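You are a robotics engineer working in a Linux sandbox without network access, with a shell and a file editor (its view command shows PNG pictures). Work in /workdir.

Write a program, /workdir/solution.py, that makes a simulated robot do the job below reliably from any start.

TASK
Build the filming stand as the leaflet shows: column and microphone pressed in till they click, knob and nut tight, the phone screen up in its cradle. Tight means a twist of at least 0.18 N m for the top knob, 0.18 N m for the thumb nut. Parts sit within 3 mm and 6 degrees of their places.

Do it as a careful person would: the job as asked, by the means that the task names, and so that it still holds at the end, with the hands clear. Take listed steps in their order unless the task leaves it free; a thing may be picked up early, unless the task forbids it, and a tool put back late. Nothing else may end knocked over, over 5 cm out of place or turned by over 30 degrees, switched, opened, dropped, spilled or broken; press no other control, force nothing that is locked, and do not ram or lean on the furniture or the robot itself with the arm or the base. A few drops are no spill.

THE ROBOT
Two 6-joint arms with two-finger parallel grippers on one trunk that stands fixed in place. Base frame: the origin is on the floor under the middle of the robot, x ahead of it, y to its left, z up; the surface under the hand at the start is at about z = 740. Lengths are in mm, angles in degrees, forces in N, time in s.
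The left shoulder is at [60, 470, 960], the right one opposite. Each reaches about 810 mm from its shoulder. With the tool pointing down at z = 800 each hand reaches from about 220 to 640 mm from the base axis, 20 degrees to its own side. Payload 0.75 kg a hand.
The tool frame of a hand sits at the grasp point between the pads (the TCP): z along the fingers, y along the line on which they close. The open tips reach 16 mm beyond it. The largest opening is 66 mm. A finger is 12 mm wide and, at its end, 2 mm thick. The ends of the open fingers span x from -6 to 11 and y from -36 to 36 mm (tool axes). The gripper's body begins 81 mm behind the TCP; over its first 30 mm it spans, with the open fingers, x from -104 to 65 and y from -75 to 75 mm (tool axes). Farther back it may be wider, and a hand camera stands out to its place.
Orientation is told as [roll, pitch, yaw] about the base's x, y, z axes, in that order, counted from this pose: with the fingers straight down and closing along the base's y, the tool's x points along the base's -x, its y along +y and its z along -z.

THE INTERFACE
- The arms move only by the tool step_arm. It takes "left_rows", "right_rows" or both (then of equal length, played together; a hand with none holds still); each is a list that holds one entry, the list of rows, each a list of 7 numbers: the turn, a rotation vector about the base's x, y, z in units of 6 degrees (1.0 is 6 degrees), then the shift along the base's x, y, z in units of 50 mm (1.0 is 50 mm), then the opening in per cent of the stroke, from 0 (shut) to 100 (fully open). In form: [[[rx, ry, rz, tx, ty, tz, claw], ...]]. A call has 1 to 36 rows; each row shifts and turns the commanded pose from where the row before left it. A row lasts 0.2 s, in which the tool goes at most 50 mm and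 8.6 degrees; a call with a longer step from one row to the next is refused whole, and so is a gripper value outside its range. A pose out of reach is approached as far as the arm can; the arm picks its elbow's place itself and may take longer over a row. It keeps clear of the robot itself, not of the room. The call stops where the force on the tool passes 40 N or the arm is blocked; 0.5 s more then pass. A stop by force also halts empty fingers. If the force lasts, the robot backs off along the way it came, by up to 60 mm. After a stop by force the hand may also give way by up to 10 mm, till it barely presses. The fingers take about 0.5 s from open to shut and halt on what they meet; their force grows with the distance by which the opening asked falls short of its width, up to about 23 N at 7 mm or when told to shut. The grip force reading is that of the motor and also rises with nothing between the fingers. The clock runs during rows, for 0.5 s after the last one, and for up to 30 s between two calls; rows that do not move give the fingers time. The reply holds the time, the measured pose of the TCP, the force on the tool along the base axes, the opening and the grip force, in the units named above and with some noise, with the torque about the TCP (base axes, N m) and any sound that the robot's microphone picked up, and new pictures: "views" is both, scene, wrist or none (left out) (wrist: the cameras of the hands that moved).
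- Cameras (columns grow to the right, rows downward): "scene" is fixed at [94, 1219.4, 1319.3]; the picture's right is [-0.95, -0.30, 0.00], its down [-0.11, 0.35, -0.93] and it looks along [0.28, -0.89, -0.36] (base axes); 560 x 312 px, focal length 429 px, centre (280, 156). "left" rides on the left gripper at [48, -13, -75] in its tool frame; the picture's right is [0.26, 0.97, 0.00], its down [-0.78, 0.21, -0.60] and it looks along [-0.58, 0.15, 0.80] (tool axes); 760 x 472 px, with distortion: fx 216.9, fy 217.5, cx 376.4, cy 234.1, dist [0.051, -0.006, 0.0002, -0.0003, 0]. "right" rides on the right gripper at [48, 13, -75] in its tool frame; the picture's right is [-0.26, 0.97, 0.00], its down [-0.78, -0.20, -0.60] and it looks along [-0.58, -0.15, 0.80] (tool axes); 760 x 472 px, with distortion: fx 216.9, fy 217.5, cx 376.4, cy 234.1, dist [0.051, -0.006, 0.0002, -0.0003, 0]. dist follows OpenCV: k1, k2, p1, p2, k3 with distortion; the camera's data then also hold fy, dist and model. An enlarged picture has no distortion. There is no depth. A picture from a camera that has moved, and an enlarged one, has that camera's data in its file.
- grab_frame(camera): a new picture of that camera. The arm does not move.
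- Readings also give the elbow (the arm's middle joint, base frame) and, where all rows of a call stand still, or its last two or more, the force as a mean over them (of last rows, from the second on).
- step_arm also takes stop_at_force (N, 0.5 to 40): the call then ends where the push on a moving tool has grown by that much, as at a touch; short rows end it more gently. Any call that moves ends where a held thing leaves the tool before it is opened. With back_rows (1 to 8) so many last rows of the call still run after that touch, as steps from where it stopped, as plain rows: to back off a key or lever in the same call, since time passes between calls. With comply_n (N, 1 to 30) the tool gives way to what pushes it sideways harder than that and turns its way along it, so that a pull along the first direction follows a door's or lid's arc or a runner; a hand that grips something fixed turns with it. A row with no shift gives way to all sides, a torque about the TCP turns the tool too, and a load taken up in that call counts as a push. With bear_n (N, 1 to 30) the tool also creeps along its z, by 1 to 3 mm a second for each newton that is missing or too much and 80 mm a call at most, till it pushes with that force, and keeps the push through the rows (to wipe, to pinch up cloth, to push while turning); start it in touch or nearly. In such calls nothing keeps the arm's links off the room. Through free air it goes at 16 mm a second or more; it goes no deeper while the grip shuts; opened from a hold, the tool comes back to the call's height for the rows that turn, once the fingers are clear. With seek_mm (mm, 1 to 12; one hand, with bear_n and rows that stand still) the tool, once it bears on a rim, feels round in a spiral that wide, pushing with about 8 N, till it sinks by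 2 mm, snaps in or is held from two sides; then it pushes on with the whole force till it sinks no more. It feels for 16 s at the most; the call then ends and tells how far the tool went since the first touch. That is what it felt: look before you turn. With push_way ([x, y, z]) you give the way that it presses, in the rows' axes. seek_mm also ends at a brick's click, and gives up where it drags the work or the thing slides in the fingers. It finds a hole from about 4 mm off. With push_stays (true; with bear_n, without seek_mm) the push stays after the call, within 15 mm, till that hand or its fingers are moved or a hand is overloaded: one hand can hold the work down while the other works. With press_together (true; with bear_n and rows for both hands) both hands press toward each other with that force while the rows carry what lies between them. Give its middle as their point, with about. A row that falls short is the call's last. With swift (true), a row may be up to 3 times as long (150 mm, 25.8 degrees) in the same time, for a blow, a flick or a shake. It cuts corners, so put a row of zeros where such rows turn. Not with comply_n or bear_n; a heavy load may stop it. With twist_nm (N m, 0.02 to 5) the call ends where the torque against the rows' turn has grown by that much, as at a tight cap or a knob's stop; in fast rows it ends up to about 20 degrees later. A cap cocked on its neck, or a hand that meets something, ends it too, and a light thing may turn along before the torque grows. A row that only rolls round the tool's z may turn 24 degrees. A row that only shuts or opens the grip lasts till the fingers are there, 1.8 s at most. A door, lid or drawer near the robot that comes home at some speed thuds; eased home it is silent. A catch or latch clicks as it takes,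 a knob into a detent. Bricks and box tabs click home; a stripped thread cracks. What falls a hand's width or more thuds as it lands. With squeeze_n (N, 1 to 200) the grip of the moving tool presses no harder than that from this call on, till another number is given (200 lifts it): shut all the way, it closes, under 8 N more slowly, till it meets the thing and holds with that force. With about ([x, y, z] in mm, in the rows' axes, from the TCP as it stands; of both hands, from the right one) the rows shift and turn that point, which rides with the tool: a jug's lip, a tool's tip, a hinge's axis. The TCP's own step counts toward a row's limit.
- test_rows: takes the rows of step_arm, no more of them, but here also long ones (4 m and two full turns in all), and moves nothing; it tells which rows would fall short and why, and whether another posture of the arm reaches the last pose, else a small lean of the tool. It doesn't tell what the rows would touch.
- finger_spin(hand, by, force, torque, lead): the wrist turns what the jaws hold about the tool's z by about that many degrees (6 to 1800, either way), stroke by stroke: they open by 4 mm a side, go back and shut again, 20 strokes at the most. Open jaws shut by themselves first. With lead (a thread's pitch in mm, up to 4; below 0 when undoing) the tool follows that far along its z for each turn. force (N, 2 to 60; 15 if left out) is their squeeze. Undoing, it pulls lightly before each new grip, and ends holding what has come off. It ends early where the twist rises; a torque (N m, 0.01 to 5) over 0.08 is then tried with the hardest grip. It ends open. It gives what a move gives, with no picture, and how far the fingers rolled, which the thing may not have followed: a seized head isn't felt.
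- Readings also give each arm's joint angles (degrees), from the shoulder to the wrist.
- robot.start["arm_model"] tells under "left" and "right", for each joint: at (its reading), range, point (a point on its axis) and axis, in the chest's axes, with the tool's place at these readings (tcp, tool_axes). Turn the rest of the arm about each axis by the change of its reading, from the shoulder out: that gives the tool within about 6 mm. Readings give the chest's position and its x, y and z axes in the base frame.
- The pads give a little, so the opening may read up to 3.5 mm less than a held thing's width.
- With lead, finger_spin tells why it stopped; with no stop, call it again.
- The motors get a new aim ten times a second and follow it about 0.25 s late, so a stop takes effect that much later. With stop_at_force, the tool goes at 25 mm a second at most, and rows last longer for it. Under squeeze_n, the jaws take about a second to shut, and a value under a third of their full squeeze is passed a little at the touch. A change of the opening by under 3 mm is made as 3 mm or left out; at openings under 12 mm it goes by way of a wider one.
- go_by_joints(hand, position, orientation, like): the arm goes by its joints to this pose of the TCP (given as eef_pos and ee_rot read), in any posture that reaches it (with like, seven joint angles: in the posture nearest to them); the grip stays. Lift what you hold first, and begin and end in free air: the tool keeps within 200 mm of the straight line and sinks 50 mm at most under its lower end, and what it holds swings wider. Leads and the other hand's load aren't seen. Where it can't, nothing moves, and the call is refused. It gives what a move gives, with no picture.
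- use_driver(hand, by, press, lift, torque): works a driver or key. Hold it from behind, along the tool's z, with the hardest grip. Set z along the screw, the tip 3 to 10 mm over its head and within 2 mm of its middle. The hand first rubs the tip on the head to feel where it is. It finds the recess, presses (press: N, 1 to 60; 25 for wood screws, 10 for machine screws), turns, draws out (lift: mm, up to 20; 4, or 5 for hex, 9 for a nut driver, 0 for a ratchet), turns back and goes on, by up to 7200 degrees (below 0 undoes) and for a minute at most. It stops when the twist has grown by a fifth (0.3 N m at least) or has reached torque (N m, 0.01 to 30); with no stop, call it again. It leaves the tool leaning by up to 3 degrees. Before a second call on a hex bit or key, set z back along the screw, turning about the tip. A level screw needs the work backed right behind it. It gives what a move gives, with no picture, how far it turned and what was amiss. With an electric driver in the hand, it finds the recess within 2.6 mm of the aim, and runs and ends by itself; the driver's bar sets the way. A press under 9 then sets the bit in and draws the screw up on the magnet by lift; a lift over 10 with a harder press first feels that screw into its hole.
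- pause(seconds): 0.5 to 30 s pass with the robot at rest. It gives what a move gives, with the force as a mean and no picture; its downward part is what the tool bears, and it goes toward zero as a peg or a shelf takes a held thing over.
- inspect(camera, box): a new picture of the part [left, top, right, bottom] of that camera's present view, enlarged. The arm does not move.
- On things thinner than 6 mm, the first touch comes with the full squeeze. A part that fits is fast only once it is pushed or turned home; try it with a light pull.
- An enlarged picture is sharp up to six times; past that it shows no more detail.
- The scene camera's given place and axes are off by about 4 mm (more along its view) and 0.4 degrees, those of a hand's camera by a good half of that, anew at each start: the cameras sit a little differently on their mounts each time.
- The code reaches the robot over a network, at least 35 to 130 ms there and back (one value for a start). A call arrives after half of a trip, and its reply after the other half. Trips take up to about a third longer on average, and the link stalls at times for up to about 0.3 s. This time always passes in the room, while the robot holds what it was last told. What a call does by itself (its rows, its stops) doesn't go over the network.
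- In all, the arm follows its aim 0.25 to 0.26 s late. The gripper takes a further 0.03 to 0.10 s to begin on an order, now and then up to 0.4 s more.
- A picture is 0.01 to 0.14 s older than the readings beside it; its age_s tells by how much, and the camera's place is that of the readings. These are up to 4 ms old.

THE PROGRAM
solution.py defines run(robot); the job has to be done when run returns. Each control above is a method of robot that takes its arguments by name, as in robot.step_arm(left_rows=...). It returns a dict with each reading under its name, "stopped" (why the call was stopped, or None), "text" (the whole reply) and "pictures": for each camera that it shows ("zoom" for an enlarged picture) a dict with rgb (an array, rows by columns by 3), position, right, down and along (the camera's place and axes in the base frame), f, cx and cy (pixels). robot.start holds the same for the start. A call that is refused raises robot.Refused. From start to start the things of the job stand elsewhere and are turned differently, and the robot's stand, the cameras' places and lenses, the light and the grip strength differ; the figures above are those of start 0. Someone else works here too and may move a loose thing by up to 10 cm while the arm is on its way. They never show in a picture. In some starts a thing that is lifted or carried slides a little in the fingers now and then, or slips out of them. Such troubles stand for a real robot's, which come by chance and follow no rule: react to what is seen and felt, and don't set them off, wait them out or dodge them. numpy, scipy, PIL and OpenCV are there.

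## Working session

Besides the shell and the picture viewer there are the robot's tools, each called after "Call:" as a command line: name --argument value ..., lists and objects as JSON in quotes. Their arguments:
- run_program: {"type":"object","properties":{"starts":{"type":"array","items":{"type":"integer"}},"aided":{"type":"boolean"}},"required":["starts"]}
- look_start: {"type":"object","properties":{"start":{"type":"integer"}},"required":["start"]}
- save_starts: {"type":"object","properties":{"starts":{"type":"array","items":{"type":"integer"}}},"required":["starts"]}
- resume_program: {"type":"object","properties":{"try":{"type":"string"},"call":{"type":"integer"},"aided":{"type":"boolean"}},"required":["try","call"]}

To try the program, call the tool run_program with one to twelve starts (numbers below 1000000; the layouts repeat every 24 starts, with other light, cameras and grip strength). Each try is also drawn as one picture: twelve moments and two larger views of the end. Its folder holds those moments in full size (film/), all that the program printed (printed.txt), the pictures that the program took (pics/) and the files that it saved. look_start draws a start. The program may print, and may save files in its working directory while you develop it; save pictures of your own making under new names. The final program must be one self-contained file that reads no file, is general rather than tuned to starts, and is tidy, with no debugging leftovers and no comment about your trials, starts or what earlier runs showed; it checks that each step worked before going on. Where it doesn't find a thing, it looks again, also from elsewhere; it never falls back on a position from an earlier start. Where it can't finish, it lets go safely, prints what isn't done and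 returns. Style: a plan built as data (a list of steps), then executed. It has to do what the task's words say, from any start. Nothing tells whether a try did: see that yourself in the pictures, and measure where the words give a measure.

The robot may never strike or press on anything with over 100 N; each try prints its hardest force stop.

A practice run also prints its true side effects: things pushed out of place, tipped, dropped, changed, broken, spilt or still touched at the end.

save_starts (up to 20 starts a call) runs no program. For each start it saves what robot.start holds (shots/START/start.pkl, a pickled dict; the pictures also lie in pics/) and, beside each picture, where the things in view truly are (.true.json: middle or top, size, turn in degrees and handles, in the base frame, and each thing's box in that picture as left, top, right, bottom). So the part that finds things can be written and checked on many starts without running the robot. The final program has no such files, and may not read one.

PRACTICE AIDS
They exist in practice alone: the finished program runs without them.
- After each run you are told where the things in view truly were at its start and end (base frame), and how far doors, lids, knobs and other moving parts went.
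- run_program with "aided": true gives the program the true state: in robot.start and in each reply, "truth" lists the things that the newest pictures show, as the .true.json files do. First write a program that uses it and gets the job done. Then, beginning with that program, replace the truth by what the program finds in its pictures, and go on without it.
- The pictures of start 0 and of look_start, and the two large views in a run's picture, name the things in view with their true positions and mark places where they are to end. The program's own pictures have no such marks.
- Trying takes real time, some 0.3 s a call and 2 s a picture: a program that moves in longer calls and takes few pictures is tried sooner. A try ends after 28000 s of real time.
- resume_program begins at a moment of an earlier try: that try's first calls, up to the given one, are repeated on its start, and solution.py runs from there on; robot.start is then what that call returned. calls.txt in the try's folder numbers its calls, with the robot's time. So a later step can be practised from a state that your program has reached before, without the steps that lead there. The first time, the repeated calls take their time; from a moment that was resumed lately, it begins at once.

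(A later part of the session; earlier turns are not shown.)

```bash
cd /workdir && cat src/e_arm.py src/g_room.py
```

```text
# ---------------------------------------------------------------------------
# One arm: its readings, its calibration, its camera and its soft joints
# ---------------------------------------------------------------------------
PINCH = np.array([3.6, 0.0, 11.0])


class Trouble(Exception):
    """Something did not go as planned; the step may be tried again."""


def camera_pose(picture):
    axes = np.array([picture["right"], picture["down"], picture["along"]]).T
    return pose(picture["position"], Rotation.from_matrix(axes).as_matrix())


def orientation(angles):
    return pose(R=Rotation.from_euler("xyz", angles, degrees=True).as_matrix()) @ DOWN


class Shot:
    """Pictures from one posture of an arm, with a camera of their own that stays when the arm goes on."""

    def __init__(self, arm, views):
        self.arm, self.q, self.views = arm, arm.q, views
        self.camera = Body("camera", None, arm.camera.world)
        blinders = [Body(b.name, b.shape, inv(self.camera.T) @ b.world, self.camera) for b in arm.blinders]
        for view in views:
            view.camera, view.blinders = self.camera, blinders

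    @cached_property
    def open(self):
        """A mask of the first view at a quarter of its size: 1 where the robot doesn't hide the table."""
        view = self.views[0]
        uv = np.stack(np.meshgrid(*(np.arange(0, n, 4) for n in view.size)), -1)
        hidden = view.hidden(view.ground(uv.reshape(-1, 2)), []).reshape(uv.shape[:2])
        return cv2.erode(np.float32(~hidden), None)

    def sees(self, point):
        view = self.views[0]
        return view.inside(view.project(point), 8) and not view.hidden(point[None], [])[0]


class Arm:
    STROKE = 66.0
    SCATTER = (0.04, 0.06, 0.07, 0.12, 0.09, 0.12)
    STIFFNESS = np.radians([70, 265, 227, 10.4, 37.1, 10.4])
    # Standard deviations of the calibration's unknowns: the shoulder's pose, the joints' zeros, the camera's mount
    DOUBT = np.array([25, 25, 4, 0.7, 0.7, 3, 1.5, 0.7, 0.7, 3, 1.5, 4, 2, 2, 2, 0.25, 0.25, 0.25])

    def __init__(self, robot, side, pair):
        self.robot, self.side, self.pair = robot, side, pair
        pair.append(self)
        self.sign = 1 if side == "right" else -1
        self.signs = np.array([self.sign, 1, 1, self.sign, 1, self.sign])
        model, chest = robot.start["arm_model"][side], np.array(robot.start["chest position"])
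        self.shoulder = pose(chest + model["point"][1])
        tool = pose(chest + model["tcp"], Rotation.from_matrix(np.array(model["tool_axes"]).T).as_matrix())
        self.told_mount = inv(tool) @ camera_pose(robot.start["pictures"][side])
        self.lens = View(robot.start["pictures"][side], None)
        self.hand = Body("hand", palm_shape(self.sign))
        self.camera = Body("camera", None, self.told_mount, self.hand)
        self.fingers = [Body("finger", finger_shape(s), parent=self.hand) for s in (-1, 1)]
        self.links = [Body("upper arm", UPPER_ARM_SHAPE), Body("forearm", FOREARM_SHAPE)]
        self.told_root, self.errors, self.fixes = self.shoulder, np.zeros(18), []
        self.root, self.trim = self.shoulder, np.eye(4)
        self.held = None
        # For each joint: how far its aim must lie from where it is to be, as a middle and half a dead band
        self.lag = np.array([[0, -1.2, -0.5, 0, -0.2, 0], [0.15, 0.8, 0.45, 0.35, 0.3, 0.3]]).T
        self.lag_spread = np.array([np.diag([s, s / 2]) ** 2 for s in (0.08, 0.25, 0.25, 0.15, 0.15, 0.15)])
        self.read(robot.start)
        self.aim, self.opening = self.q + self.lag[:, 0], self.width

    @property
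    def other(self):
        return next(arm for arm in self.pair if arm is not self)

    @property
    def bodies(self):
        return [self.hand, *self.fingers, *self.links]

    @property
    def blinders(self):
        """The robot's bodies that may hide something from this arm's camera."""
        return self.fingers + self.other.bodies

    # Readings and calibration

    def read(self, reply):
        self.width, self.force = reply[self.side + "_width"], np.array(reply[self.side + "_contact_force"])
        self.q = np.delete(reply[self.side + "_joint angles"], 2) * self.signs
        self.refine(shifted(orientation(reply[self.side + "_ee_rot"]), reply[self.side + "_eef_pos"]), 0.1)

    def refine(self, tool, turn_noise):
        """Sharpens the joint readings by a reading of the tool's pose and moves the arm's bodies there."""
        J, weights = jacobian(self.q), 1 / np.array([0.07] * 3 + [turn_noise] * 3) ** 2
        miss = gap(self.shoulder @ tool_pose(self.q), tool)
        self.q = self.q + np.linalg.solve(J.T @ (J * weights[:, None]) + np.eye(6) / 0.2 ** 2, J.T @ (weights * miss))
        self.update()

    def update(self):
        chain = self.frames(self.q)
        self.links[0].T, self.links[1].T, self.hand.T = chain[1], chain[2], chain[-1]
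        for finger, s in zip(self.fingers, (-1, 1)):
            finger.T = pose(Y * s * self.width / 2)

    def frames(self, q):
        *joints, tool = frames(np.asarray(q) + self.errors[6:12])
        return [self.root @ T for T in joints + [tool @ self.trim]]

    def joints(self, T):
        """The readings at which the tool truly is at T."""
        return joints_for(inv(self.root) @ T @ inv(self.trim)) - self.errors[6:12]

    def movers(self, q, opening, load=None):
        """The arm's shapes with their poses in these postures; load is a shape with its pose in the hand."""
        chain = self.frames(np.atleast_2d(q))
        parts = [(self.hand.shape, np.eye(4))] + ([load] if load else [])
        parts += [(finger.shape, pose(Y * s * opening / 2)) for finger, s in zip(self.fingers, (-1, 1))]
        return [(shape, chain[-1] @ T) for shape, T in parts] + [(FOREARM_SHAPE, chain[2])]

    @property
    def load(self):
        return self.held and (self.held.shape, self.held.T)

    def camera_at(self, q, errors):
        return nudged(self.told_root, errors[:6]) @ tool_pose(q + errors[6:12]) @ nudged(self.told_mount, errors[12:])

    def camera_slopes(self, q):
        here = self.camera_at(q, self.errors)
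        return np.stack([gap(here, self.camera_at(q, self.errors + 0.01 * step)) * 100 for step in np.eye(18)], -1)

    def calibrate(self):
        """Finds the errors that explain where the camera was seen to be: fixes of readings, pose and covariance."""
        for _ in range(4):
            H = np.diag(1 / self.DOUBT ** 2)
            g = -H @ self.errors
            if self.fixes:
                q, seen, spread = map(np.array, zip(*self.fixes))
                weights = np.linalg.inv(spread + np.diag([0.3] * 3 + [0.08] * 3) ** 2)
                slopes, miss = self.camera_slopes(q), gap(self.camera_at(q, self.errors), seen)
                weights /= 1 + np.einsum("ni,nij,nj->n", miss, weights, miss)[:, None, None] / 100 * (_ > 1)
                H = H + np.einsum("nia,nij,njb->ab", slopes, weights, slopes)
                g = g + np.einsum("nia,nij,nj->a", slopes, weights, miss)
            self.errors = self.errors + np.linalg.solve(H, g)
        self.root, self.camera.T = nudged(self.told_root, self.errors[:6]), nudged(self.told_mount, self.errors[12:])
        self.trim = np.eye(4)
        self.update()

    def keep_trim(self):
        """Takes the hand's pose, as a fit has left it, for true till the next long move."""
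        self.trim = self.trim @ inv(self.frames(self.q)[-1]) @ self.hand.T

    # Pictures

    def picture(self, points=None):
        """The camera's whole view, or an enlarged one of these points."""
        if points is None:
            picture = self.robot.grab_frame(camera=self.side)["pictures"][self.side]
        else:
            size = self.lens.size
            uv = self.lens.pixels(apply(inv(self.camera.world), points)).clip(0, size)
            half = size / 2 * np.clip((np.ptp(uv, axis=0) / size).max() + 0.03, 1 / 6, 0.95)
            middle = ((uv.min(0) + uv.max(0)) / 2).clip(half, size - half)
            box = [int(v) for v in (*(middle - half), *(middle + half))]
            picture = self.robot.inspect(camera=self.side, box=box)["pictures"]["zoom"]
        self.refine(camera_pose(picture) @ inv(self.told_mount), 0.02)
        view = View(picture, self.camera)
        view.blinders = self.blinders
        return view

    # Motion

    def call(self, method, **arguments):
        reply = getattr(self.robot, method)(**arguments)
        for arm in self.pair:
            arm.read(reply)
        return reply

    def sync(self):
        """Gives the arm an aim that is known, at which it stays where it is."""
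        self.aim = self.q + self.lag[:, 0]
        T = self.shoulder @ tool_pose(self.aim)
        angles = Rotation.from_matrix((T @ DOWN)[:3, :3]).as_euler("xyz", degrees=True)
        try:
            self.call("go_by_joints", hand=self.side, position=T[:3, 3].tolist(), orientation=angles.tolist(),
                      like=np.insert(self.q * self.signs, 2, 0).tolist())
        except self.robot.Refused:
            self.aim = self.q.copy()

    def send(self, aims, openings=None, **options):
        """Plays these joint aims, a row each; returns the reply's text."""
        poses = tool_pose(np.vstack([self.aim, aims]))
        openings = np.broadcast_to(self.opening if openings is None else openings, len(poses) - 1)
        rows, text = [], ""
        for step, opening in zip(gap(poses[:-1], poses[1:]), openings):
            n = int(max(norm(step[:3]) / 48, norm(step[3:]) / 8.3)) + 1
            rows += [[*(step[3:] / 6 / n).tolist(), *(step[:3] / 50 / n).tolist(),
                      float(np.clip(100 * opening / self.STROKE, 0, 100))]] * n
        self.opening = float(openings[-1])
        for start in range(0, len(rows), 36):
            reply = self.call("step_arm", **{self.side + "_rows": [rows[start:start + 36]]}, **options)
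            text += reply["text"]
            if reply["stopped"]:
                self.aim = self.q.copy()
                self.sync()
                raise Trouble(f"the {self.side} arm was stopped ({reply['stopped']})")
        self.aim = np.array(aims[-1])
        return text

    def aims_along(self, path):
        """The aims that draw the joints through these postures, and the way each joint goes last."""
        ways = np.clip(np.diff(np.vstack([self.q, path]), axis=0) / 0.04, -1, 1)
        return path + self.lag[:, 0] + ways * self.lag[:, 1], ways[-1]

    def follow(self, path, free=True):
        """Goes through these postures, a row each. In free air the lag that is left is learnt."""
        start = self.q
        aims, way = self.aims_along(path)
        text = self.send(np.vstack([aims, aims[-1]]))
        for j in range(6) if free else ():
            spread, row = self.lag_spread[j], np.array([1, way[j]])
            spread += np.diag([0.03, 0.015]) ** 2 * (1 + min(norm(self.q[1:3] - start[1:3]), 30))
            surprise = self.aim[j] - self.q[j] - row @ self.lag[j]
            if abs(way[j]) == 1 and abs(surprise) < 1.5:
                gain = spread @ row / (row @ spread @ row + self.SCATTER[j] ** 2)
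                self.lag[j] += gain * surprise
                self.lag[j, 1] = max(self.lag[j, 1], 0.05)
                spread -= np.outer(gain, row @ spread)
        return text

    def line(self, goal, pace):
        """Postures on the straight way to a pose, at so many millimetres a row."""
        step = gap(self.hand.T, goal)
        return self.joints(between(self.hand.T, goal, int(max(norm(step[:3]) / pace, norm(step[3:]) / 5)) + 1))

    def glide(self, goal, pace=12.0, free=True):
        path = self.line(goal, pace)
        if leeway(path).min() < -4:
            raise Trouble(f"the {self.side} arm can't reach that far")
        return self.follow(path, free)

    def settle(self, goal, tolerance, tries, way=Z):
        """Comes to a pose afresh from that way till the tool lies within the tolerance across it; returns the miss."""
        q = self.joints(goal)
        run_up = self.joints(shifted(goal, 5 * way)) - q
        run_up = np.where(run_up < 0, -1, 1) * np.maximum(np.abs(run_up), (0.12, 0.15, 0.15, 0.3, 0.3, 0.3))
        if leeway(np.array([q, q + run_up])).min() < -4:
            raise Trouble(f"the {self.side} arm can't reach that far")
        for _ in range(tries):
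            self.follow(q + np.outer((1, 1, 0.5, 0), run_up))
            miss = apply(self.hand.T, PINCH) - apply(goal, PINCH)
            if norm(np.cross(miss, way)) < tolerance and abs(miss @ way) < 0.8:
                break
        return miss

    def push(self, q, force=0 * Z, torque=0 * Z):
        """How far beyond a posture the aim must lie for the tool to exert this force and torque."""
        J, R = jacobian(q + self.errors[6:12]), self.root[:3, :3]
        return (np.degrees(J[:3].T @ (force @ R)) / 1000 + J[3:].T @ (torque @ R)) / self.STIFFNESS

    def grip(self, opening):
        self.send([self.aim], opening)
# ---------------------------------------------------------------------------
# The room: what stands where, and ways through it
# ---------------------------------------------------------------------------
def cheapest(costs, surcharge, slack=0.0, most=None):
    """The index of the least cost plus surcharge(index), which is dear to reckon; None if all are infinite.

    One that is within slack of the least will do, and so will the best of the most likely ones."""
    least, choice = np.inf, None
    for i in np.argsort(costs)[:most]:
        if not costs[i] + slack < least:
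            break
        total = costs[i] + surcharge(i)
        if total < least:
            least, choice = total, i
    return choice


def crowding(room, least, ample, price):
    """The cost of so little room: nothing where it is ample, the price at the least, infinite below that."""
    return np.where(room >= least, price * ((ample - np.minimum(room, ample)) / (ample - least)) ** 2, np.inf)


def strain(q):
    """The cost of a posture: infinite out of reach, and rising near the joints' limits."""
    room = np.minimum(q - JOINT_LOW, JOINT_HIGH - q) / (10, 10, 14, 40, 16, 25)
    return np.where(leeway(q) > 0, 20 * (np.maximum(1 - room, 0) ** 2).sum(-1), np.inf)


def travel_length(a, b):
    """About how many millimetres the hand's parts go from one posture to another."""
    return np.linalg.norm((a - b) * (8, 8, 7, 4, 4, 3), axis=-1)


class Room:
    LIFTS = ((0, 0), (40, 0), (90, 20), (160, 60), (250, 130), (320, 240))

    def __init__(self, arms):
        self.arms = arms
        self.table, self.leaflet = Body("table", TABLE_SHAPE), Body("leaflet", LEAFLET_SHAPE)
        self.stand = Body("stand", STAND_SHAPE)
        self.things, self.built = [Body("unseen", UNSEEN_SHAPE)], []

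    def locate_stand(self):
        right, left = sorted(self.arms, key=lambda arm: -arm.sign)
        across = left.root[:3, 3] - right.root[:3, 3]
        T = spin(2, np.degrees(np.arctan2(-across[0], across[1])))
        self.stand.T = shifted(T, right.root[:3, 3] - apply(T, right.shoulder[:3, 3]))

    @property
    def standing(self):
        return [body for body in self.things if all(body is not arm.held for arm in self.arms)]

    def obstacles(self, but=None):
        return [self.table, self.leaflet, self.stand] + [body for body in self.standing if body is not but]

    def raised(self, arm, q, height, pull):
        """The posture with the tool so much higher and nearer to the shoulder, or nearer still if it must be."""
        T = arm.frames(q)[-1]
        inward = unit((arm.root[:3, 3] - T[:3, 3]) * (1, 1, 0))
        options = arm.joints(shifted(T, height * Z + np.outer(pull + np.arange(0, 300, 10), inward)))
        options = options[options[:, 2] > min(q[2], JOINT_LOW[2] + 6) - 1]
        if height == 0 or not len(options):
            return q
        lifted = np.clip(options[0], JOINT_LOW, JOINT_HIGH)
        if np.abs(lifted - q)[[3, 5]].max() > 60:
            lifted[3:] = q[3:]
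        return lifted

    def route(self, arm, goal, opening):
        """Postures from the arm's own to the goal, lifted at either end as far as need be, and the room in each."""
        obstacles = self.obstacles() + arm.other.bodies + [arm.other.held] * bool(arm.other.held)
        ends = [[self.raised(arm, q, *lift) for lift in self.LIFTS] for q in (arm.q, goal)]
        routes = [np.array([arm.q, a, b, goal]) for a in ends[0] for b in ends[1]]
        known = {}

        def leg(a, b):
            key = (a.tobytes(), b.tobytes())
            if key not in known:
                path = np.linspace(a, b, int(travel_length(a, b) / 22) + 2)
                known[key] = path, clearance(arm.movers(path, opening, arm.load), obstacles, 30)
            return known[key]

        least = min(8, leg(arm.q, arm.q)[1][0], leg(goal, goal)[1][0]) - 1.5

        def danger(i):
            total = 0
            for a, b in zip(routes[i], routes[i][1:]):
                room = leg(a, b)[1][1:]
                if room.min() < least:
                    return np.inf
                total += 0.25 * ((30 - room) ** 2).sum()
            return total

        choice = cheapest([travel_length(r[1:], r[:-1]).sum() for r in routes], danger)
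        if choice is None:
            raise Trouble(f"there is no free way for the {arm.side} arm")
        legs = [leg(a, b) for a, b in zip(routes[choice], routes[choice][1:])]
        return np.vstack([path for path, _ in legs]), np.concatenate([room for _, room in legs])

    def travel(self, arm, goal, opening=None):
        """Takes the arm to a posture: swiftly where there is room, slowly near things and at both ends."""
        opening = arm.opening if opening is None else opening
        path, room = self.route(arm, goal, arm.width if arm.held else max(opening, arm.width))
        lengths = travel_length(path[1:], path[:-1]) + 1e-3
        gone = np.concatenate([[0], np.cumsum(lengths)])
        pace = np.minimum(np.interp(room, (8, 30), (16, 55)), 16 + 0.4 * np.minimum(gone, gone[-1] - gone))
        clock = np.concatenate([[0], np.cumsum(lengths / np.minimum(pace[1:], pace[:-1]))])
        ticks = np.linspace(0, clock[-1], int(clock[-1]) + 2)[1:]
        arm.opening = opening
        arm.follow(np.stack([np.interp(ticks, clock, joint) for joint in path.T], 1))

    def vantage(self, arm, points, hiders, keep_off=(), across=None, ranges=(170, 230, 300, 380)):
        """A posture in which the arm's camera sees the points well, from across that direction if one is given.

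        keep_off: shapes with their poses, which the arm must leave room for."""
        middle, mount = points.mean(0), arm.camera.T
        turns = aimed(*np.meshgrid(np.arange(0, 360, 15), np.arange(-15, 76, 15))).reshape(-1, 4, 4)
        turns = np.vstack([turns, turns @ spin(2, 180)])
        marks = [apply(mount, unit((0, -rise, 1)) * distance) for rise in (0.3, 0.65) for distance in ranges]
        q = np.vstack([arm.q] + [arm.joints(shifted(turns, middle - apply(turns, mark))) for mark in marks])
        q = q[leeway(q) > 0]
        cameras = arm.frames(q)[-1] @ mount
        sights, local = middle - cameras[:, :3, 3], apply(inv(cameras), middle)
        distances, slant = np.linalg.norm(sights, axis=1), unit(sights)
        costs = strain(q) + np.abs(distances - ranges[0]) / 7 + np.minimum(travel_length(q, arm.q) / 50, 12)
        costs += np.where(unit(local) @ unit((0, -0.45, 1)) > 0.93, 0, np.inf) + 10 * (np.abs(q - arm.q).max(1) > 0)
        if across is None:
            costs += 80 * (1 + slant[:, 2])
        else:
            costs += 50 * (unit(slant[:, :2]) @ across[:2]) ** 2 + 60 * (slant[:, 2] + 0.55) ** 2
        obstacles = self.obstacles() + arm.other.bodies
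        others = [Body("", shape, T) for shape, poses in keep_off for T in poses]

        def surcharge(i):
            unseen = hidden_from(cameras[i, :3, 3], points, hiders + arm.other.bodies).mean()
            movers = arm.movers(q[i], Arm.STROKE)
            cost = 150 * unseen + crowding(clearance(movers, obstacles, 35), 15, 35, 30)[0]
            return cost + crowding(clearance(movers, others, 50), 25, 50, 30)[0] if np.isfinite(cost) else cost

        i = cheapest(costs, surcharge, 8, 500)
        return None if i is None else q[i]
```

```bash
cd /workdir && cat src/f_mat.py src/h_search.py
```

```text
# ---------------------------------------------------------------------------
# Finding the mat, which gives the world its frame and the arms their calibration
# ---------------------------------------------------------------------------
MAT_OUTLINE, MAT_GRID = Body("mat", mat_shape(False)), Body("mat", mat_shape(True))


def tones(rgb):
    """Brightness, blueness and redness, as logarithms."""
    r, g, b = np.moveaxis(np.log(np.asarray(rgb, np.float32) + 12), -1, 0)
    return np.stack([(r + g + b) / 3, b - r, (r + b) / 2 - g], -1)


def blue_and_wood(view):
    """Which pixels have the colour of the mat, and which that of the table."""
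    light, blue, red = np.moveaxis(tones(cv2.GaussianBlur(view.rgb, (0, 0), 1)), -1, 0)
    least = np.interp(view.rgb.max(2), (215, 250), (0.22, 0.06))
    plain = (np.abs(blue) < 1.0) & (np.abs(red) < 0.14) & (light > 3.9)
    return plain & (blue > least), plain & (blue < -least)


def align_with_mat(views, slopes, spread):
    """The unknowns that lay the views' blue pixels on the mat and their wood beside it, and how well they do.

    slopes: for each view, how its camera moves with the unknowns; spread: their covariance."""
    sights, factor = [], np.linalg.cholesky(spread)
    for view, slope in zip(views, slopes):
        uv = np.stack(np.meshgrid(*(np.arange(2, n, 6) for n in view.size)), -1).reshape(-1, 2)
        blue, wood = (mask[uv[:, 1], uv[:, 0]] for mask in blue_and_wood(view))
        keep = (np.abs(view.ground(uv)[:, :2]) < MAT_HALF + 120).all(1) & (blue | wood)
        sights.append((view.camera.place, view.rays(uv)[keep], blue[keep], slope @ factor))

    def chances(x, softness):
        result = []
        for eye, rays, blue, slope in sights:
            step = slope @ x
            turned, eye = rays @ turn(step[3:]).T, eye + step[:3]
            beyond = np.abs(eye[:2] - turned[:, :2] * (eye[2] / np.minimum(turned[:, 2:], -0.02))) - MAT_HALF
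            result.append(0.5 + np.where(blue, -0.47, 0.47) * np.tanh(np.maximum(*beyond.T) / softness))
        return np.concatenate(result)

    x = np.zeros(len(spread))
    for softness in (20, 7, 3):
        x = minimize(lambda x: x @ x / 2 - 0.2 * np.log(chances(x, softness)).sum(), x, method="BFGS",
                     options={"gtol": 0.1, "maxiter": 30}).x
    blue = np.concatenate([sight[2] for sight in sights])
    return factor @ x, float((chances(x, 3)[blue] > 0.5).sum() / (blue.sum() + 30))


def mat_in(picture):
    """The mat's pose in the robot's frame, roughly; None if the picture doesn't show it."""
    view = View(picture, Body("camera", None, camera_pose(picture)))
    grid = np.stack(np.meshgrid(np.arange(150, 900, 5), np.arange(-800, 800, 5), [MAT_HEIGHT]), -1)[:, :, 0]
    uv = view.project(grid)
    blue = view.sample(blue_and_wood(view)[0].astype(np.float32), uv)
    score = cv2.blur(np.where(view.inside(uv), blue - 0.1, 0), (60, 160), borderType=cv2.BORDER_CONSTANT)
    mat = pose(grid[np.unravel_index(score.argmax(), score.shape)])
    view.camera.T = inv(mat) @ camera_pose(picture)
    lever = np.vstack([np.radians(np.cross(Z, view.camera.place))[:, None], Z[:, None]])
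    step, share = align_with_mat([view], [np.eye(6)], np.diag([30, 40, 2, 0.15, 0.15, 0.15]) ** 2 + 9 * lever @ lever.T)
    seen = camera_pose(picture) @ inv(nudged(view.camera.T, step))
    return pose((*seen[:2, 3], MAT_HEIGHT), spin(2, yaw_of(seen))) if share > 0.4 else None


def calibrate_on_mat(arm, shots):
    """Calibrates an arm by the mat's edges and grid; returns how many of its shots agree with the result."""
    for shot in shots:
        shot.camera.T = arm.camera_at(shot.q, arm.errors)
    arm.errors = arm.errors + align_with_mat([shot.views[0] for shot in shots],
                                             [arm.camera_slopes(shot.q) for shot in shots], np.diag(arm.DOUBT ** 2))[0]
    for radii in ((8, 5, 3, 2, 1), (4, 2, 1)):
        arm.fixes = []
        for shot in shots:
            shot.camera.T = arm.camera_at(shot.q, arm.errors)
            share = fit(shot.views, [MAT_GRID], {shot.camera: [5] * 3 + [1] * 3}, [], radii)[MAT_GRID][0]
            if share > 0.1:
                arm.fixes.append((shot.q, shot.camera.T, 4 * shot.camera.doubt))
        arm.calibrate()
    return sum(norm(gap(arm.camera_at(q, arm.errors), T)[:3]) < 2 for q, T, _ in arm.fixes)
# ---------------------------------------------------------------------------
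# Finding parts
# ---------------------------------------------------------------------------
# Each paint's tones against those of the mat: means, then standard deviations
PAINTS = {
    "mat": ((-0.1, 0.0, 0.0), (0.4, 0.08, 0.03)), "wood": ((-0.1, -0.68, -0.03), (0.4, 0.15, 0.035)),
    "pale": ((0.15, -0.3, 0.02), (0.22, 0.08, 0.03)), "dark": ((-0.75, -0.23, 0.04), (0.33, 0.11, 0.03)),
    "orange": ((-0.25, -1.15, 0.03), (0.3, 0.3, 0.06)), "brass": ((-0.25, -0.95, -0.2), (0.3, 0.28, 0.07)),
    "red": ((-0.55, -1.0, 0.4), (0.35, 0.35, 0.16)),
}


def paints_in(view):
    """For each pixel, the chance of each paint."""
    if view.paints is None:
        tone, blue = tones(cv2.GaussianBlur(view.rgb, (0, 0), 0.8)), blue_and_wood(view)[0]
        tone -= np.median(tone[blue], 0) if blue.sum() > 2000 else np.float32((5.2, 0.32, -0.02))
        odds = np.stack([(1 + (((tone - np.float32(mean)) / np.float32(spread)) ** 2).sum(-1) / 8) ** -5.5
                         for mean, spread in PAINTS.values()], -1)
        view.paints = odds / (odds.sum(-1, keepdims=True) + 0.003)
    return view.paints


def paint_at(kind, points):
    layers = KINDS[kind][0]
    return np.array([list(PAINTS).index(name) for name in layers])[np.searchsorted(list(layers.values()), points[:, 2])]


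def ground_at(points, base=None):
    """The height of what a thing would rest on there."""
    height = np.interp((np.abs(points[..., :2]) - MAT_HALF).max(-1), (0, 25), (0, TABLE_LEVEL))
    if base is None:
        return height
    return np.where(np.abs((points[..., :2] - base.place[:2]) @ base.world[:2, :2]).max(-1) < 84, 11.7, height)


def resting(kind, tilts):
    """The pose in which a part so tilted lies on level ground with its middle over the origin."""
    T, shape = spin(0, tilts[0]) @ spin(1, tilts[1]), SHAPES[kind]
    return shifted(T, -np.append(apply(T, shape.middle)[:2], apply(T, shape.hull)[:, 2].min()))


def leaning(body):
    """Poses in which the body would lean over the mat's edge, if it lies on that."""
    middle = apply(body.world, body.shape.middle)
    beyond = np.abs(middle[:2]) - MAT_HALF
    if abs(beyond.max()) > body.shape.radius + 3 or body.shape.radius > 50:
        return []
    outward = np.sign(middle) * (X, Y)[beyond.argmax()]
    return [pose(middle - Z, turn(np.cross(Z, outward) * angle)) @ pose(-middle) @ body.world for angle in (12, 25, 40)]


def paint_share(body, views, hiders):
    """How well the body's paints agree with the views."""
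    skin, agreement = apply(body.world, body.shape.skin), [[0.0]]
    for view in views:
        shown = view.inside(view.project(skin)) & ~view.hidden(skin, [body] + hiders)
        if shown.any():
            chances = view.sample(paints_in(view), view.project(skin[shown])[None])[0]
            agreement.append(chances[np.arange(len(chances)), paint_at(body.name, body.shape.skin[shown])])
    return float(np.concatenate(agreement).mean())


def thinned(count, most):
    return np.linspace(0, count - 1, min(count, most)).astype(int)


class Search:
    """Finds parts in shots: first on plans of the edges and paints that the views agree on, then by a fit."""
    CELL, LAYER = 2.5, 4.0

    def __init__(self, shots, known):
        self.shots, self.known, self.layers = shots, known, {}
        self.base = next((body for body in known if body.name == "base"), None)
        self.grid = np.stack(np.meshgrid(np.arange(-230, 320, self.CELL), np.arange(-600, 600, self.CELL),
                                         indexing="ij"), -1)
        self.ground = ground_at(self.grid, self.base)

    def layer(self, index):
        """At a height over the ground: the edges' direction (its angle doubled), then the chance of each paint."""
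        if index not in self.layers:
            points = np.dstack([self.grid, self.ground + index * self.LAYER])
            total, weights = 0, 0.02
            for shot in self.shots:
                view, ray = shot.views[0], shot.camera.place - points
                uv, square = view.project(points), (ray ** 2).sum(-1)
                weight = np.minimum(300 * ray[..., 2].clip(0) / square, 1) ** 3 * view.inside(uv)
                weight = weight.astype(np.float32) * view.sample(shot.open, uv / 4)
                plan = view.sample(view.level(1), uv)
                gx, gy = (cv2.Sobel(plan, -1, *order) / 4 for order in ((0, 1), (1, 0)))
                xx, yy, xy = (gx * gx).mean(-1), (gy * gy).mean(-1), (gx * gy).mean(-1)
                edges = np.dstack([xx - yy, 2 * xy]) / (xx + yy + 0.1 ** 2)[..., None]
                total = total + weight[..., None] * np.dstack([edges, view.sample(paints_in(view), uv)])
                weights = weights + weight
            self.layers[index] = np.moveaxis(total / weights[..., None], -1, 0).copy()
        return self.layers[index]

    def guesses(self, kind, T, count):
        """The likeliest poses for a part that rests like T, with their scores."""
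        shape, back = SHAPES[kind], inv(T)
        eyes = apply(back, circle(450, 1000, n=6))
        points, tangents, kinds = shape.outline(apply(back, 1000 * Z))
        tangents = tangents @ T[:3, :3].T
        shown = np.mean([~shape.hides(points, eye, -0.35) for eye in eyes], 0) > 0.7
        chosen = np.flatnonzero(shown & (np.abs(tangents[:, 2]) < 0.4) & (kinds == STEP))
        chosen = chosen[thinned(len(chosen), 70)]
        faces = shape.skin[np.all([~shape.hides(shape.skin, eye, -0.35) for eye in eyes], 0)]
        faces = faces[np.argsort(-cKDTree(points).query(faces)[0].clip(0, 4), kind="stable")[:len(faces) // 2]]
        faces = faces[thinned(len(faces), 20)]
        marks, paints = apply(T, np.vstack([points[chosen], faces])), paint_at(kind, faces)
        layers = [self.layer(index) for index in np.round(marks[:, 2] / self.LAYER).astype(int)]
        tinted = np.mean([layer[2 + paint] for layer, paint in zip(layers[len(chosen):], paints)], 0)
        size = int(shape.radius / self.CELL)
        cells = np.argwhere(cv2.blur(tinted, (size, size)) > 0.06)
        flat, width = cells @ (tinted.shape[1], 1), tinted.shape[1]
        period = KINDS[kind][1] if tilt_of(T) < 5 else 360
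        bearings, found = np.degrees(np.arctan2(tangents[chosen, 1], tangents[chosen, 0])), []
        for yaw in np.linspace(0, period, max(1, int(period * shape.radius / 250)), endpoint=False):
            offsets = np.round(apply(spin(2, yaw), marks)[:, :2] / self.CELL).astype(int) @ (width, 1)
            edge, tint = np.zeros((2, len(cells)), np.float32)
            for layer, offset, angle in zip(layers, offsets, np.radians(2 * (bearings + yaw))):
                for channel, factor in enumerate((np.cos(angle), np.sin(angle))):
                    edge -= np.float32(factor) * layer[channel].take(flat + offset, mode="clip")
            for layer, offset, paint in zip(layers[len(chosen):], offsets[len(chosen):], paints):
                tint += layer[2 + paint].take(flat + offset, mode="clip")
            score = (edge / len(chosen)).clip(0) * (0.15 + tint / len(faces))
            found += [(score[i], *cells[i], yaw) for i in np.argsort(-score)[:150]]
        kept = []
        for score, i, j, yaw in sorted(found, reverse=True):
            if all(np.hypot(i - a, j - b) > 4 or abs(wrap(yaw - c, period or 1)) > 25 for _, a, b, c in kept):
                kept.append((score, i, j, yaw))
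                if len(kept) == count:
                    break
        return [(score, shifted(spin(2, yaw), (*self.grid[i, j], self.ground[i, j])) @ T) for score, i, j, yaw in kept]

    def overlaps(self, body):
        core = body.shape.middle + 0.7 * (body.shape.skin - body.shape.middle)
        points = apply(body.world, core)
        return any((other.shape.distance(apply(inv(other.world), points), 1) < -1).mean() > 0.25
                   for other in self.known if not other.name.endswith("rest"))

    def rate(self, body):
        """Fits the body to the nearest shots; returns its merit there."""
        middle = apply(body.world, body.shape.middle)
        shots = [shot for shot in self.shots if shot.sees(middle)]
        shots = sorted(shots, key=lambda shot: norm(shot.camera.place - middle))[:5]
        views = [next((v for v in shot.views[::-1] if v.inside(v.project(middle), 15)), shot.views[0]) for shot in shots]
        share, count = fit(views, [body], {body: (4, 4, 3, 4, 4, 4)}, self.known, (6, 4, 2, 1))[body]
        return share * count / (count + 15) * min(1, paint_share(body, views, self.known) / 0.3)

    def find(self, kind):
        """The thing of this kind that shows best, or None."""
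        usual, *others = [resting(kind, tilts) for tilts in KINDS[kind][2]]
        stands = [body.world @ pose(4 * Z) for body in self.known if body.name == kind + " rest"]
        rated = []

        def best_of(poses, count):
            bodies = [body for body in (Body(kind, SHAPES[kind], T) for T in poses) if not self.overlaps(body)]
            rated.extend((self.rate(body), body) for body in bodies[:count])
            return max(rated, key=lambda entry: entry[0], default=(0, None))

        for rests in ([usual] + [shifted(usual, 11.4 * Z)] * (kind == "phone"), others):
            guesses = sorted((guess for T in rests for guess in self.guesses(kind, T, 12)), key=lambda guess: -guess[0])
            merit, body = best_of(stands + [T for _, T in guesses], 4 + len(stands))
            if body and merit < 0.7:
                merit, body = best_of(leaning(body), 9)
            if merit > 0.55:
                break
        return body if merit > 0.4 else None
```

```bash
cd /workdir && cat src/i_grasp.py src/k_plan.py dev/hook.py dev/lim.py
```

```text
# ---------------------------------------------------------------------------
# Choosing how to hold a part
# ---------------------------------------------------------------------------
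# Where a part may be pinched: the point, the line of closing, the part's width there, and a cost
BITES = {
    "column": [((0, 0, z), X, 20.1, abs(z - 90) / 6) for z in (55, 80, 105, 130, 155)],
    "microphone": [((0, 0, 56), X, 22.6, 0), ((0, 0, 32), X, 13.7, 6)],
    "short spacer": [((0, 0, z), X, 29.6, abs(z - 30) / 3) for z in (18, 30, 43)],
    "long spacer": [((0, 0, z), X, 29.6, abs(z - 38) / 4) for z in (22, 38, 52, 64)],
    "yoke": [((0, y, 9), X, 34, abs(y) / 2.5) for y in (0, -20, 20, -40, 40, -58, 58)]
    + [((-25, y, 9), Y, 41.8, 90) for y in (-96, 96)],
    "boom": [((x, 0, 9), Y, 31.6, abs(x + 5) / 2.5) for x in (-60, -40, -20, 0, 20)],
    "washer": [((0, 0, z), X, 30, 5 * (z - 6.5)) for z in (6.5, 7.5, 8.5)],
    "weight": [((0, 0, z), X, 42, 4 * (z - 7)) for z in (7, 9, 11)],
    "knob": [((0, 0, z), X, 31.4, 2 * (z - 10)) for z in (10, 14)],
    "nut": [((0, 0, z), X, 25.5, 3 * (z - 10)) for z in (10, 13)],
    "lamp": [((0, 0, 38.5), X, 34, 0)],
    "cradle": [((0, y, z), X, 57.4, abs(y) / 2 + 4 * (z - 6)) for y in (0, -14, 14) for z in (6, 8)],
    "phone": [((0, y, z), X, 55.2, abs(y) / 2 + 4 * (z - 6.5)) for y in (0, -14, 14) for z in (6.5, 8.5)],
}
# Where on a built part another may be set down for a while, and how large that may be
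LEDGES = {
    "base": ([(x, y, 11.7) for x in (-58, -30, 0) for y in (-55, -25, 0, 25, 55)], 130),
    "yoke": ([(0, y, 15.6) for y in (-96, -55, 55, 96)], 25),
    "boom": ([(x, 0, 15.6) for x in (-48,)], 25),
}
BACK_OFF, LIFT = 45.0, 40.0
HAND_HULL = np.vstack([palm_shape(1).hull, palm_shape(-1).hull, finger_shape(1).hull, finger_shape(-1).hull])


def lowest_of_hand(tools):
    return (tools[..., 2, :3] @ HAND_HULL.T).min(-1) + tools[..., 2, 3]


class Grasps:
    """All the grasps of a kind of part: the tool's poses in the part's frame, the widths and the costs."""

    def __init__(self, kind):
        period = KINDS[kind][1]
        self.symmetries = spin(2, np.arange(0, 360, period or 10))
        leans = np.arange(0 if period in (0, 90) else -175, 180, 5 if period == 0 else 10)
        leans = np.union1d(leans, [0])
        tools = (spin(1, -leans)[:, None] @ DOWN @ spin(2, [0, 180])).reshape(-1, 4, 4) @ pose(-PINCH)
        self.poses = np.vstack([pose(point) @ spin(2, 90 * axis[0]) @ tools for point, axis, _, _ in BITES[kind]])
        self.widths, self.costs = (np.repeat([bite[i] for bite in BITES[kind]], len(tools)) for i in (2, 3))
        part = [Body(kind, SHAPES[kind])]
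        fingers = [(finger_shape(s), self.poses @ shifted(np.eye(4), np.outer(self.widths / 2 * s, Y))) for s in (-1, 1)]
        free = (clearance([(palm_shape(s), self.poses) for s in (-1, 1)], part, 3) > 0) & (clearance(fingers, part, 1) > -0.8)
        self.widths, self.costs = self.widths[free], self.costs[free]
        self.turned = self.symmetries @ self.poses[free, None]


grasps_of = cache(Grasps)


@dataclass
class Hold:
    """One way of holding a part at one place: the tool's pose in the part's frame, and how it comes and goes."""
    arm: Arm
    part: Body
    grasp: np.ndarray
    width: float
    opening: float
    way: np.ndarray
    postures: np.ndarray
    drop: float
    cost: float


class Holds:
    """The ways in which an arm can hold a part at a pose, carry it so high from there, and let go of it.

    drop: how far over the pose the part is let go; twist: how far the hand must be able to turn it there."""

    def __init__(self, room, arm, part, P, height, drop=0.0, twist=0.0):
        self.arm, self.grasps, self.drop, self.known = arm, grasps_of(part.name), drop, {}
        self.part, self.obstacles = Body(part.name, part.shape, P), room.obstacles(part)
        self.firm = [b for b in self.obstacles if b is room.table or b in room.built or b.name.endswith("rest")]
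        self.tools = shifted(P, drop * Z) @ self.grasps.turned
        moves = [pose(Z * rise) for rise in np.linspace(0, height - drop, int((height - drop) / 30) + 2)]
        moves = [P @ spin(2, -twist) @ inv(P)] * (twist > 0) + moves
        self.q = arm.joints(np.array(moves)[:, None, None] @ self.tools)
        smooth = np.abs(np.diff(self.q, axis=0)).max((0, 3)) < 45 + 2 * twist
        above = lowest_of_hand(self.tools) > ground_at(P[:3, 3]) - 7
        self.bounds = np.where(smooth & above, strain(self.q).max(0) + 20 * (drop > 0), np.inf)

    def danger(self, q, opening):
        """The cost of what the arm comes near in these postures. Fingers may all but touch what is firm."""
        palm, *fingers, forearm = self.arm.movers(q, opening)
        loose = [body for body in self.obstacles if body not in self.firm]
        room = np.minimum(clearance([palm, forearm], self.obstacles, 12), clearance(fingers, loose, 12))
        return crowding(room, 1, 12, 60) + crowding(clearance(fingers, self.firm, 4), 0.6, 4, 15)

    def best(self, g):
        """The best hold with this grasp, or None."""
        if g not in self.known:
            holds, costs = {}, self.bounds[g].copy()
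            able = np.isfinite(costs)
            if able.any():
                costs[able] += self.danger(self.q[0, g, able], self.grasps.widths[g])

            def surcharge(s):
                holds[s] = self.hold(g, s)
                return holds[s].cost - costs[s] if holds[s] else np.inf

            self.known[g] = holds.get(cheapest(costs, surcharge, 12))
        return self.known[g]

    def hold(self, g, s):
        arm, tool, width, q = self.arm, self.tools[g, s], self.grasps.widths[g], self.q[:, g, s]
        cost = self.bounds[g, s] + self.danger(q, width).max()
        back, up = -tool[:3, 2], Z - tool[:3, 1] * tool[2, 1]
        ways = ((unit(up + back), 0), (unit(up), 1), (back, 2)) if np.isfinite(cost) else ()
        options = [(way, min(width + spare, Arm.STROKE), price + extra)
                   for way, price in ways for spare, extra in ((20, 0), (10, 10))]
        paths = [arm.joints(shifted(tool, np.outer((0, 7, 15, 28, BACK_OFF), way))) for way, _, _ in options]
        bounds, dangers = [option[2] + strain(path).max() / 2 for option, path in zip(options, paths)], {}

        def surcharge(i):
            touches = clearance(arm.movers(paths[i], options[i][1]), [self.part], 3).min() < 1
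            dangers[i] = np.inf if touches else self.danger(paths[i], options[i][1]).max()
            return dangers[i]

        i = cheapest(bounds, surcharge, 12)
        if i is None:
            return None
        return Hold(arm, self.part, self.grasps.turned[g, s], width, options[i][1], options[i][0],
                    np.vstack([q, paths[i]]), self.drop, cost + bounds[i] + dangers[i])

    @cached_property
    def costs(self):
        """For each grasp, the cost of its best hold."""
        holds = [self.best(g) for g in range(len(self.bounds))]
        return self.grasps.costs + [hold.cost if hold else np.inf for hold in holds]


def best_carry(*places):
    """The cost of the cheapest grasp that holds at all of these places, and its holds."""
    grasps = places[0].grasps
    bounds = grasps.costs + sum(place.bounds.min(1) for place in places)

    def total(g):
        if any(place.best(g) is None for place in places):
            return np.inf
        return grasps.costs[g] + sum(place.best(g).cost for place in places)

    g = cheapest(bounds, lambda g: total(g) - bounds[g], 25)
    return (np.inf, None) if g is None else (total(g), [place.best(g) for place in places])


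def spots_for(room, part):
    """Poses in which the part could be set down for a while, and for each whether it lies on a ledge."""
    shape, (_, period, rests) = part.shape, KINDS[part.name]
    rest = resting(part.name, rests[0])
    yaws = np.arange(0, period, 15) if period and rests[0] == (0, 0) else np.arange(0, 360, 360 if rests[0] == (0, 0) else 20)
    grid = np.stack(np.meshgrid(np.arange(-150, 121, 30), np.arange(-600, 601, 40), [0]), -1).reshape(-1, 3)
    beyond = (np.abs(grid[:, :2]) - MAT_HALF).max(1)
    places = list(grid[beyond < -max(14, shape.radius / 3)])
    places += list(grid[(beyond > shape.radius + 5) & (grid[:, 0] > shape.radius - 190)] + Z * TABLE_LEVEL)
    on_ground = len(places)
    for body in room.built:
        points, most = LEDGES.get(body.name, ([], 0))
        places += [apply(body.world, point) for point in points if shape.radius < most]
    spots = shifted(spin(2, yaws) @ rest, np.array(places)[:, None])
    ledge = np.repeat(np.arange(len(places)) >= on_ground, len(yaws))
    spots = spots.reshape(-1, 4, 4)
    free = clearance([(shape, shifted(spots, 14 * Z))], room.obstacles(part), 13) > 12
    return spots[free], ledge[free]


def best_detour(part, picks, seats, now, then):
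    """The cost of the cheapest way to a seat with a new grip at a spot between, and the holds of its first leg.

    now and then: the room as it is, and as it will be for the second leg."""
    spots, ledge = spots_for(then, part)
    free = clearance([(part.shape, shifted(spots, 14 * Z))], now.obstacles(part), 13) > 12
    spots, ledge = spots[free & (~ledge | (now is then))], ledge[free & (~ledge | (now is then))]
    grasps, rest = picks[0].grasps, resting(part.name, KINDS[part.name][2][0])
    turned = grasps.turned[:, ::1 + len(grasps.symmetries) // 13]
    above = lowest_of_hand(rest @ turned) > 0

    def bounds(holds):
        result = np.full(len(spots), np.inf)
        for g in np.flatnonzero(np.isfinite(holds.costs)):
            for chosen, tools in ((ledge, turned[g]), (~ledge, turned[g, above[g]])):
                if chosen.any() and len(tools):
                    costs = holds.costs[g] + strain(holds.arm.joints(spots[chosen, None] @ tools)).min(1)
                    result[chosen] = np.minimum(result[chosen], costs)
        return result

    first, second = (np.array([bounds(holds) for holds in ends]) for ends in (picks, seats))
    neighbours = [body for body in then.obstacles(part)[1:] if body.name != "base"]
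    room = clearance([(part.shape, spots)], neighbours, 70)
    extra = np.where(ledge, 30, 0.4 * (70 - room)) + np.linalg.norm(spots[:, :3, 3] - part.place, axis=1) / 40
    costs, legs = first.min(0) + second.min(0) + extra, {}

    def surcharge(i):
        total = extra[i]
        for ends, bound, room in ((seats, second, then), (picks, first, now)):
            end = ends[bound[:, i].argmin()]
            cost, legs[i] = best_carry(end, Holds(room, end.arm, part, spots[i], LIFT))
            total += cost
            if legs[i] is None:
                break
        legs[i] = total, legs[i]
        return total - costs[i]

    i = cheapest(costs, surcharge, 70, 150)
    return (np.inf, None) if i is None else legs[i]
# ---------------------------------------------------------------------------
# The plan
# ---------------------------------------------------------------------------
@dataclass
class Step:
    """A part goes onto a host. Coming down, it is free till clear mm over its seat and is guided from gate mm on."""
    part: str
    host: str
    seat: tuple
    gate: float
    clear: float
    finish: str = "rest"
    drop: float = 0.0


PLAN = [
    Step("column", "base", (*COLUMN_AT, 14), 27.6, 27.6, "click"),
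    Step("microphone", "base", (*MIC_AT, 15.8), 13.8, 13.8, "click"),
    Step("short spacer", "column", (0, 0, 33.8), 161.6, 184, drop=45),
    Step("yoke", "column", (0, 0, 88.8), 106.6, 129),
    Step("long spacer", "column", (0, 0, 104.8), 90.6, 113, drop=35),
    Step("boom", "column", (0, 0, 179.8), 15.6, 38),
    Step("washer", "column", (0, 0, 195.8), 21.9, 21.9, drop=9),
    Step("knob", "column", (0, 0, 204.8), 12.9, 12.9, "screw"),
    Step("lamp", "yoke", (LAMP_HOLE[0], -LAMP_HOLE[1], -8), 23.7, 23.7),
    Step("lamp", "yoke", (*LAMP_HOLE, -8), 23.7, 23.7),
    Step("weight", "boom", (BOOM_STUD, 0, 15.8), 40.2, 40.2, drop=27),
    Step("weight", "boom", (BOOM_STUD, 0, 27.8), 28.2, 28.2, drop=15),
    Step("nut", "boom", (BOOM_STUD, 0, 39.8), 16.2, 16.2, "screw"),
    Step("cradle", "boom", (CRADLE_AT, 0, 15.8), 5.7, 5.7),
    Step("phone", "cradle", (0, 0, 7.4), 6.9, 6.9),
]


def run(robot):
    builder = Builder(robot)
    builder.scout.survey()
    for step in PLAN:
        builder.build(step)

# ---- dev hooks
import pickle,time,traceback,os
from PIL import Image
np.set_printoptions(precision=2,suppress=True,linewidth=200)
LOG=open('log.txt','w',buffering=1); DEV=dict(calls=0,t=0,n=0,t0=time.time(),fits=[],views=[])
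def note(*a):
    print('%4d %5.0f'%(DEV['calls'],DEV['t']),*['%.2f'%x if isinstance(x,(float,np.floating)) else x for x in a],file=LOG)
class Spy:
    def __init__(s,r): s._r=r; s.start=r.start; s.Refused=r.Refused
    def __getattr__(s,n):
        def f(**k):
            DEV['calls']+=1; r=getattr(s._r,n)(**k); DEV['t']=r.get('time_s',DEV['t'])
            if n not in('inspect','grab_frame'):
                t=[l for l in r['text'].split('\n') if l and not l.startswith(('left_','right_','chest','time_s','left joints','right joints','stops so far'))]
                if t: note('  >',*t)
            return r
        return f
def overlay(view,bodies,hiders,gamma=.7):
    im=(255*(view.rgb/255.)**gamma).astype(np.uint8)
    for t in traces_of([view],bodies,hiders,1):
        for q,m in zip(t.misses()[1],t.matched()): cv2.circle(im,(int(q[0]*16),int(q[1]*16)),13,(0,255,0) if m else (255,0,0),-1,cv2.LINE_AA,4)
    return im[::-1,::-1] if view.camera.world[2,1]>0 else im
def freeze(views,bodies,free,hiders,radii,priors):
    ids={}
    def enc(b):
        if b is None: return None
        if id(b) not in ids:
            ids[id(b)]=[len(ids),None]; ids[id(b)][1]=(b.name,b.T.copy(),enc(b.parent),None if b.shape is None else float(b.shape.hull[:,1].mean()) if b.shape.corners else 0)
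        return ids[id(b)][0]
    d=dict(views=[(cv2.imencode('.png',v.rgb)[1],v.f,v.centre,v.k,enc(v.camera),[enc(b) for b in v.blinders]) for v in views],bodies=[enc(b) for b in bodies],free={enc(b):s for b,s in free.items()},hiders=[enc(b) for b in hiders],radii=radii,priors={enc(b):T for b,T in (priors or {}).items()})
    d['nodes']=dict(ids.values()); return d
_fit=fit
def fit(views,bodies,free,hiders,radii=(4,2,1),priors=None):
    import sys
    who=sys._getframe(1).f_code.co_name
    if who in('rate','calibrate_on_mat'): return _fit(views,bodies,free,hiders,radii,priors)
    before={b:b.T for b in free}; DEV['n']+=1; os.makedirs('fits',exist_ok=True)
    pickle.dump(freeze(views,bodies,free,hiders,radii,priors),open('fits/%03d.pkl'%DEV['n'],'wb'))
    r=_fit(views,bodies,free,hiders,radii,priors)
    note('fit%03d'%DEV['n'],who,' '.join('%s %.2f/%d'%(b.name[:6],*s) for b,s in r.items()),'|',' '.join('%s%s'%(b.name[:6],gap(T,b.T).round(1)) for b,T in before.items() if np.abs(gap(T,b.T)).max()>.25))
    if views:
        ims=[overlay(v,bodies,hiders) for v in views]; h=min(i.shape[0] for i in ims)
        Image.fromarray(np.hstack([i[:h] for i in ims])).save('fits/%03d.jpg'%DEV['n'],quality=88)
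    return r
def desc(h):
    T=h.arm.frames(h.postures[0])[-1]; return '%s%.0f%s%s az%.0f c%.0f'%(h.arm.side[0],180-tilt_of(T),'u' if T[2,0]<0 else '^','d' if h.drop else '',np.degrees(np.arctan2(T[1,2],T[0,2])),h.cost)
def spy(cls,name,show):
    f=getattr(cls,name)
    def g(*a,**k):
        r=f(*a,**k); note(name,*show(r,*a,**k)); return r
    setattr(cls,name,g)
spy(Builder,'choose',lambda r,s,step,*a,**k:('=====',step.part,r[0].place.round(),desc(r[1][0]),'|',desc(r[1][1]),apply(r[1][0].grasp,PINCH).round(),r[2]))
spy(Arm,'settle',lambda r,s,*a,**k:(r,))
spy(Arm,'grip',lambda r,s,o:(o,s.width))
spy(Scout,'stock_up',lambda r,s,shots:[' '.join('%s%s'%(b.name[:5],b.place.round().astype(int)) for b in s.room.things)])
_init=Trouble.__init__
def _tinit(s,*a): _init(s,*a); note('TROUBLE',*a)
Trouble.__init__=_tinit
_run=run
def run(robot):
    try: _run(Spy(robot))
    except Exception: traceback.print_exc(file=LOG); print(traceback.format_exc()[-300:])
    note('real',time.time()-DEV['t0'])
PLAN_ALL=PLAN; LIMIT=7
def _run(robot):
    builder = Builder(robot)
    builder.scout.survey()
    for step in PLAN[:LIMIT]: builder.build(step)
```

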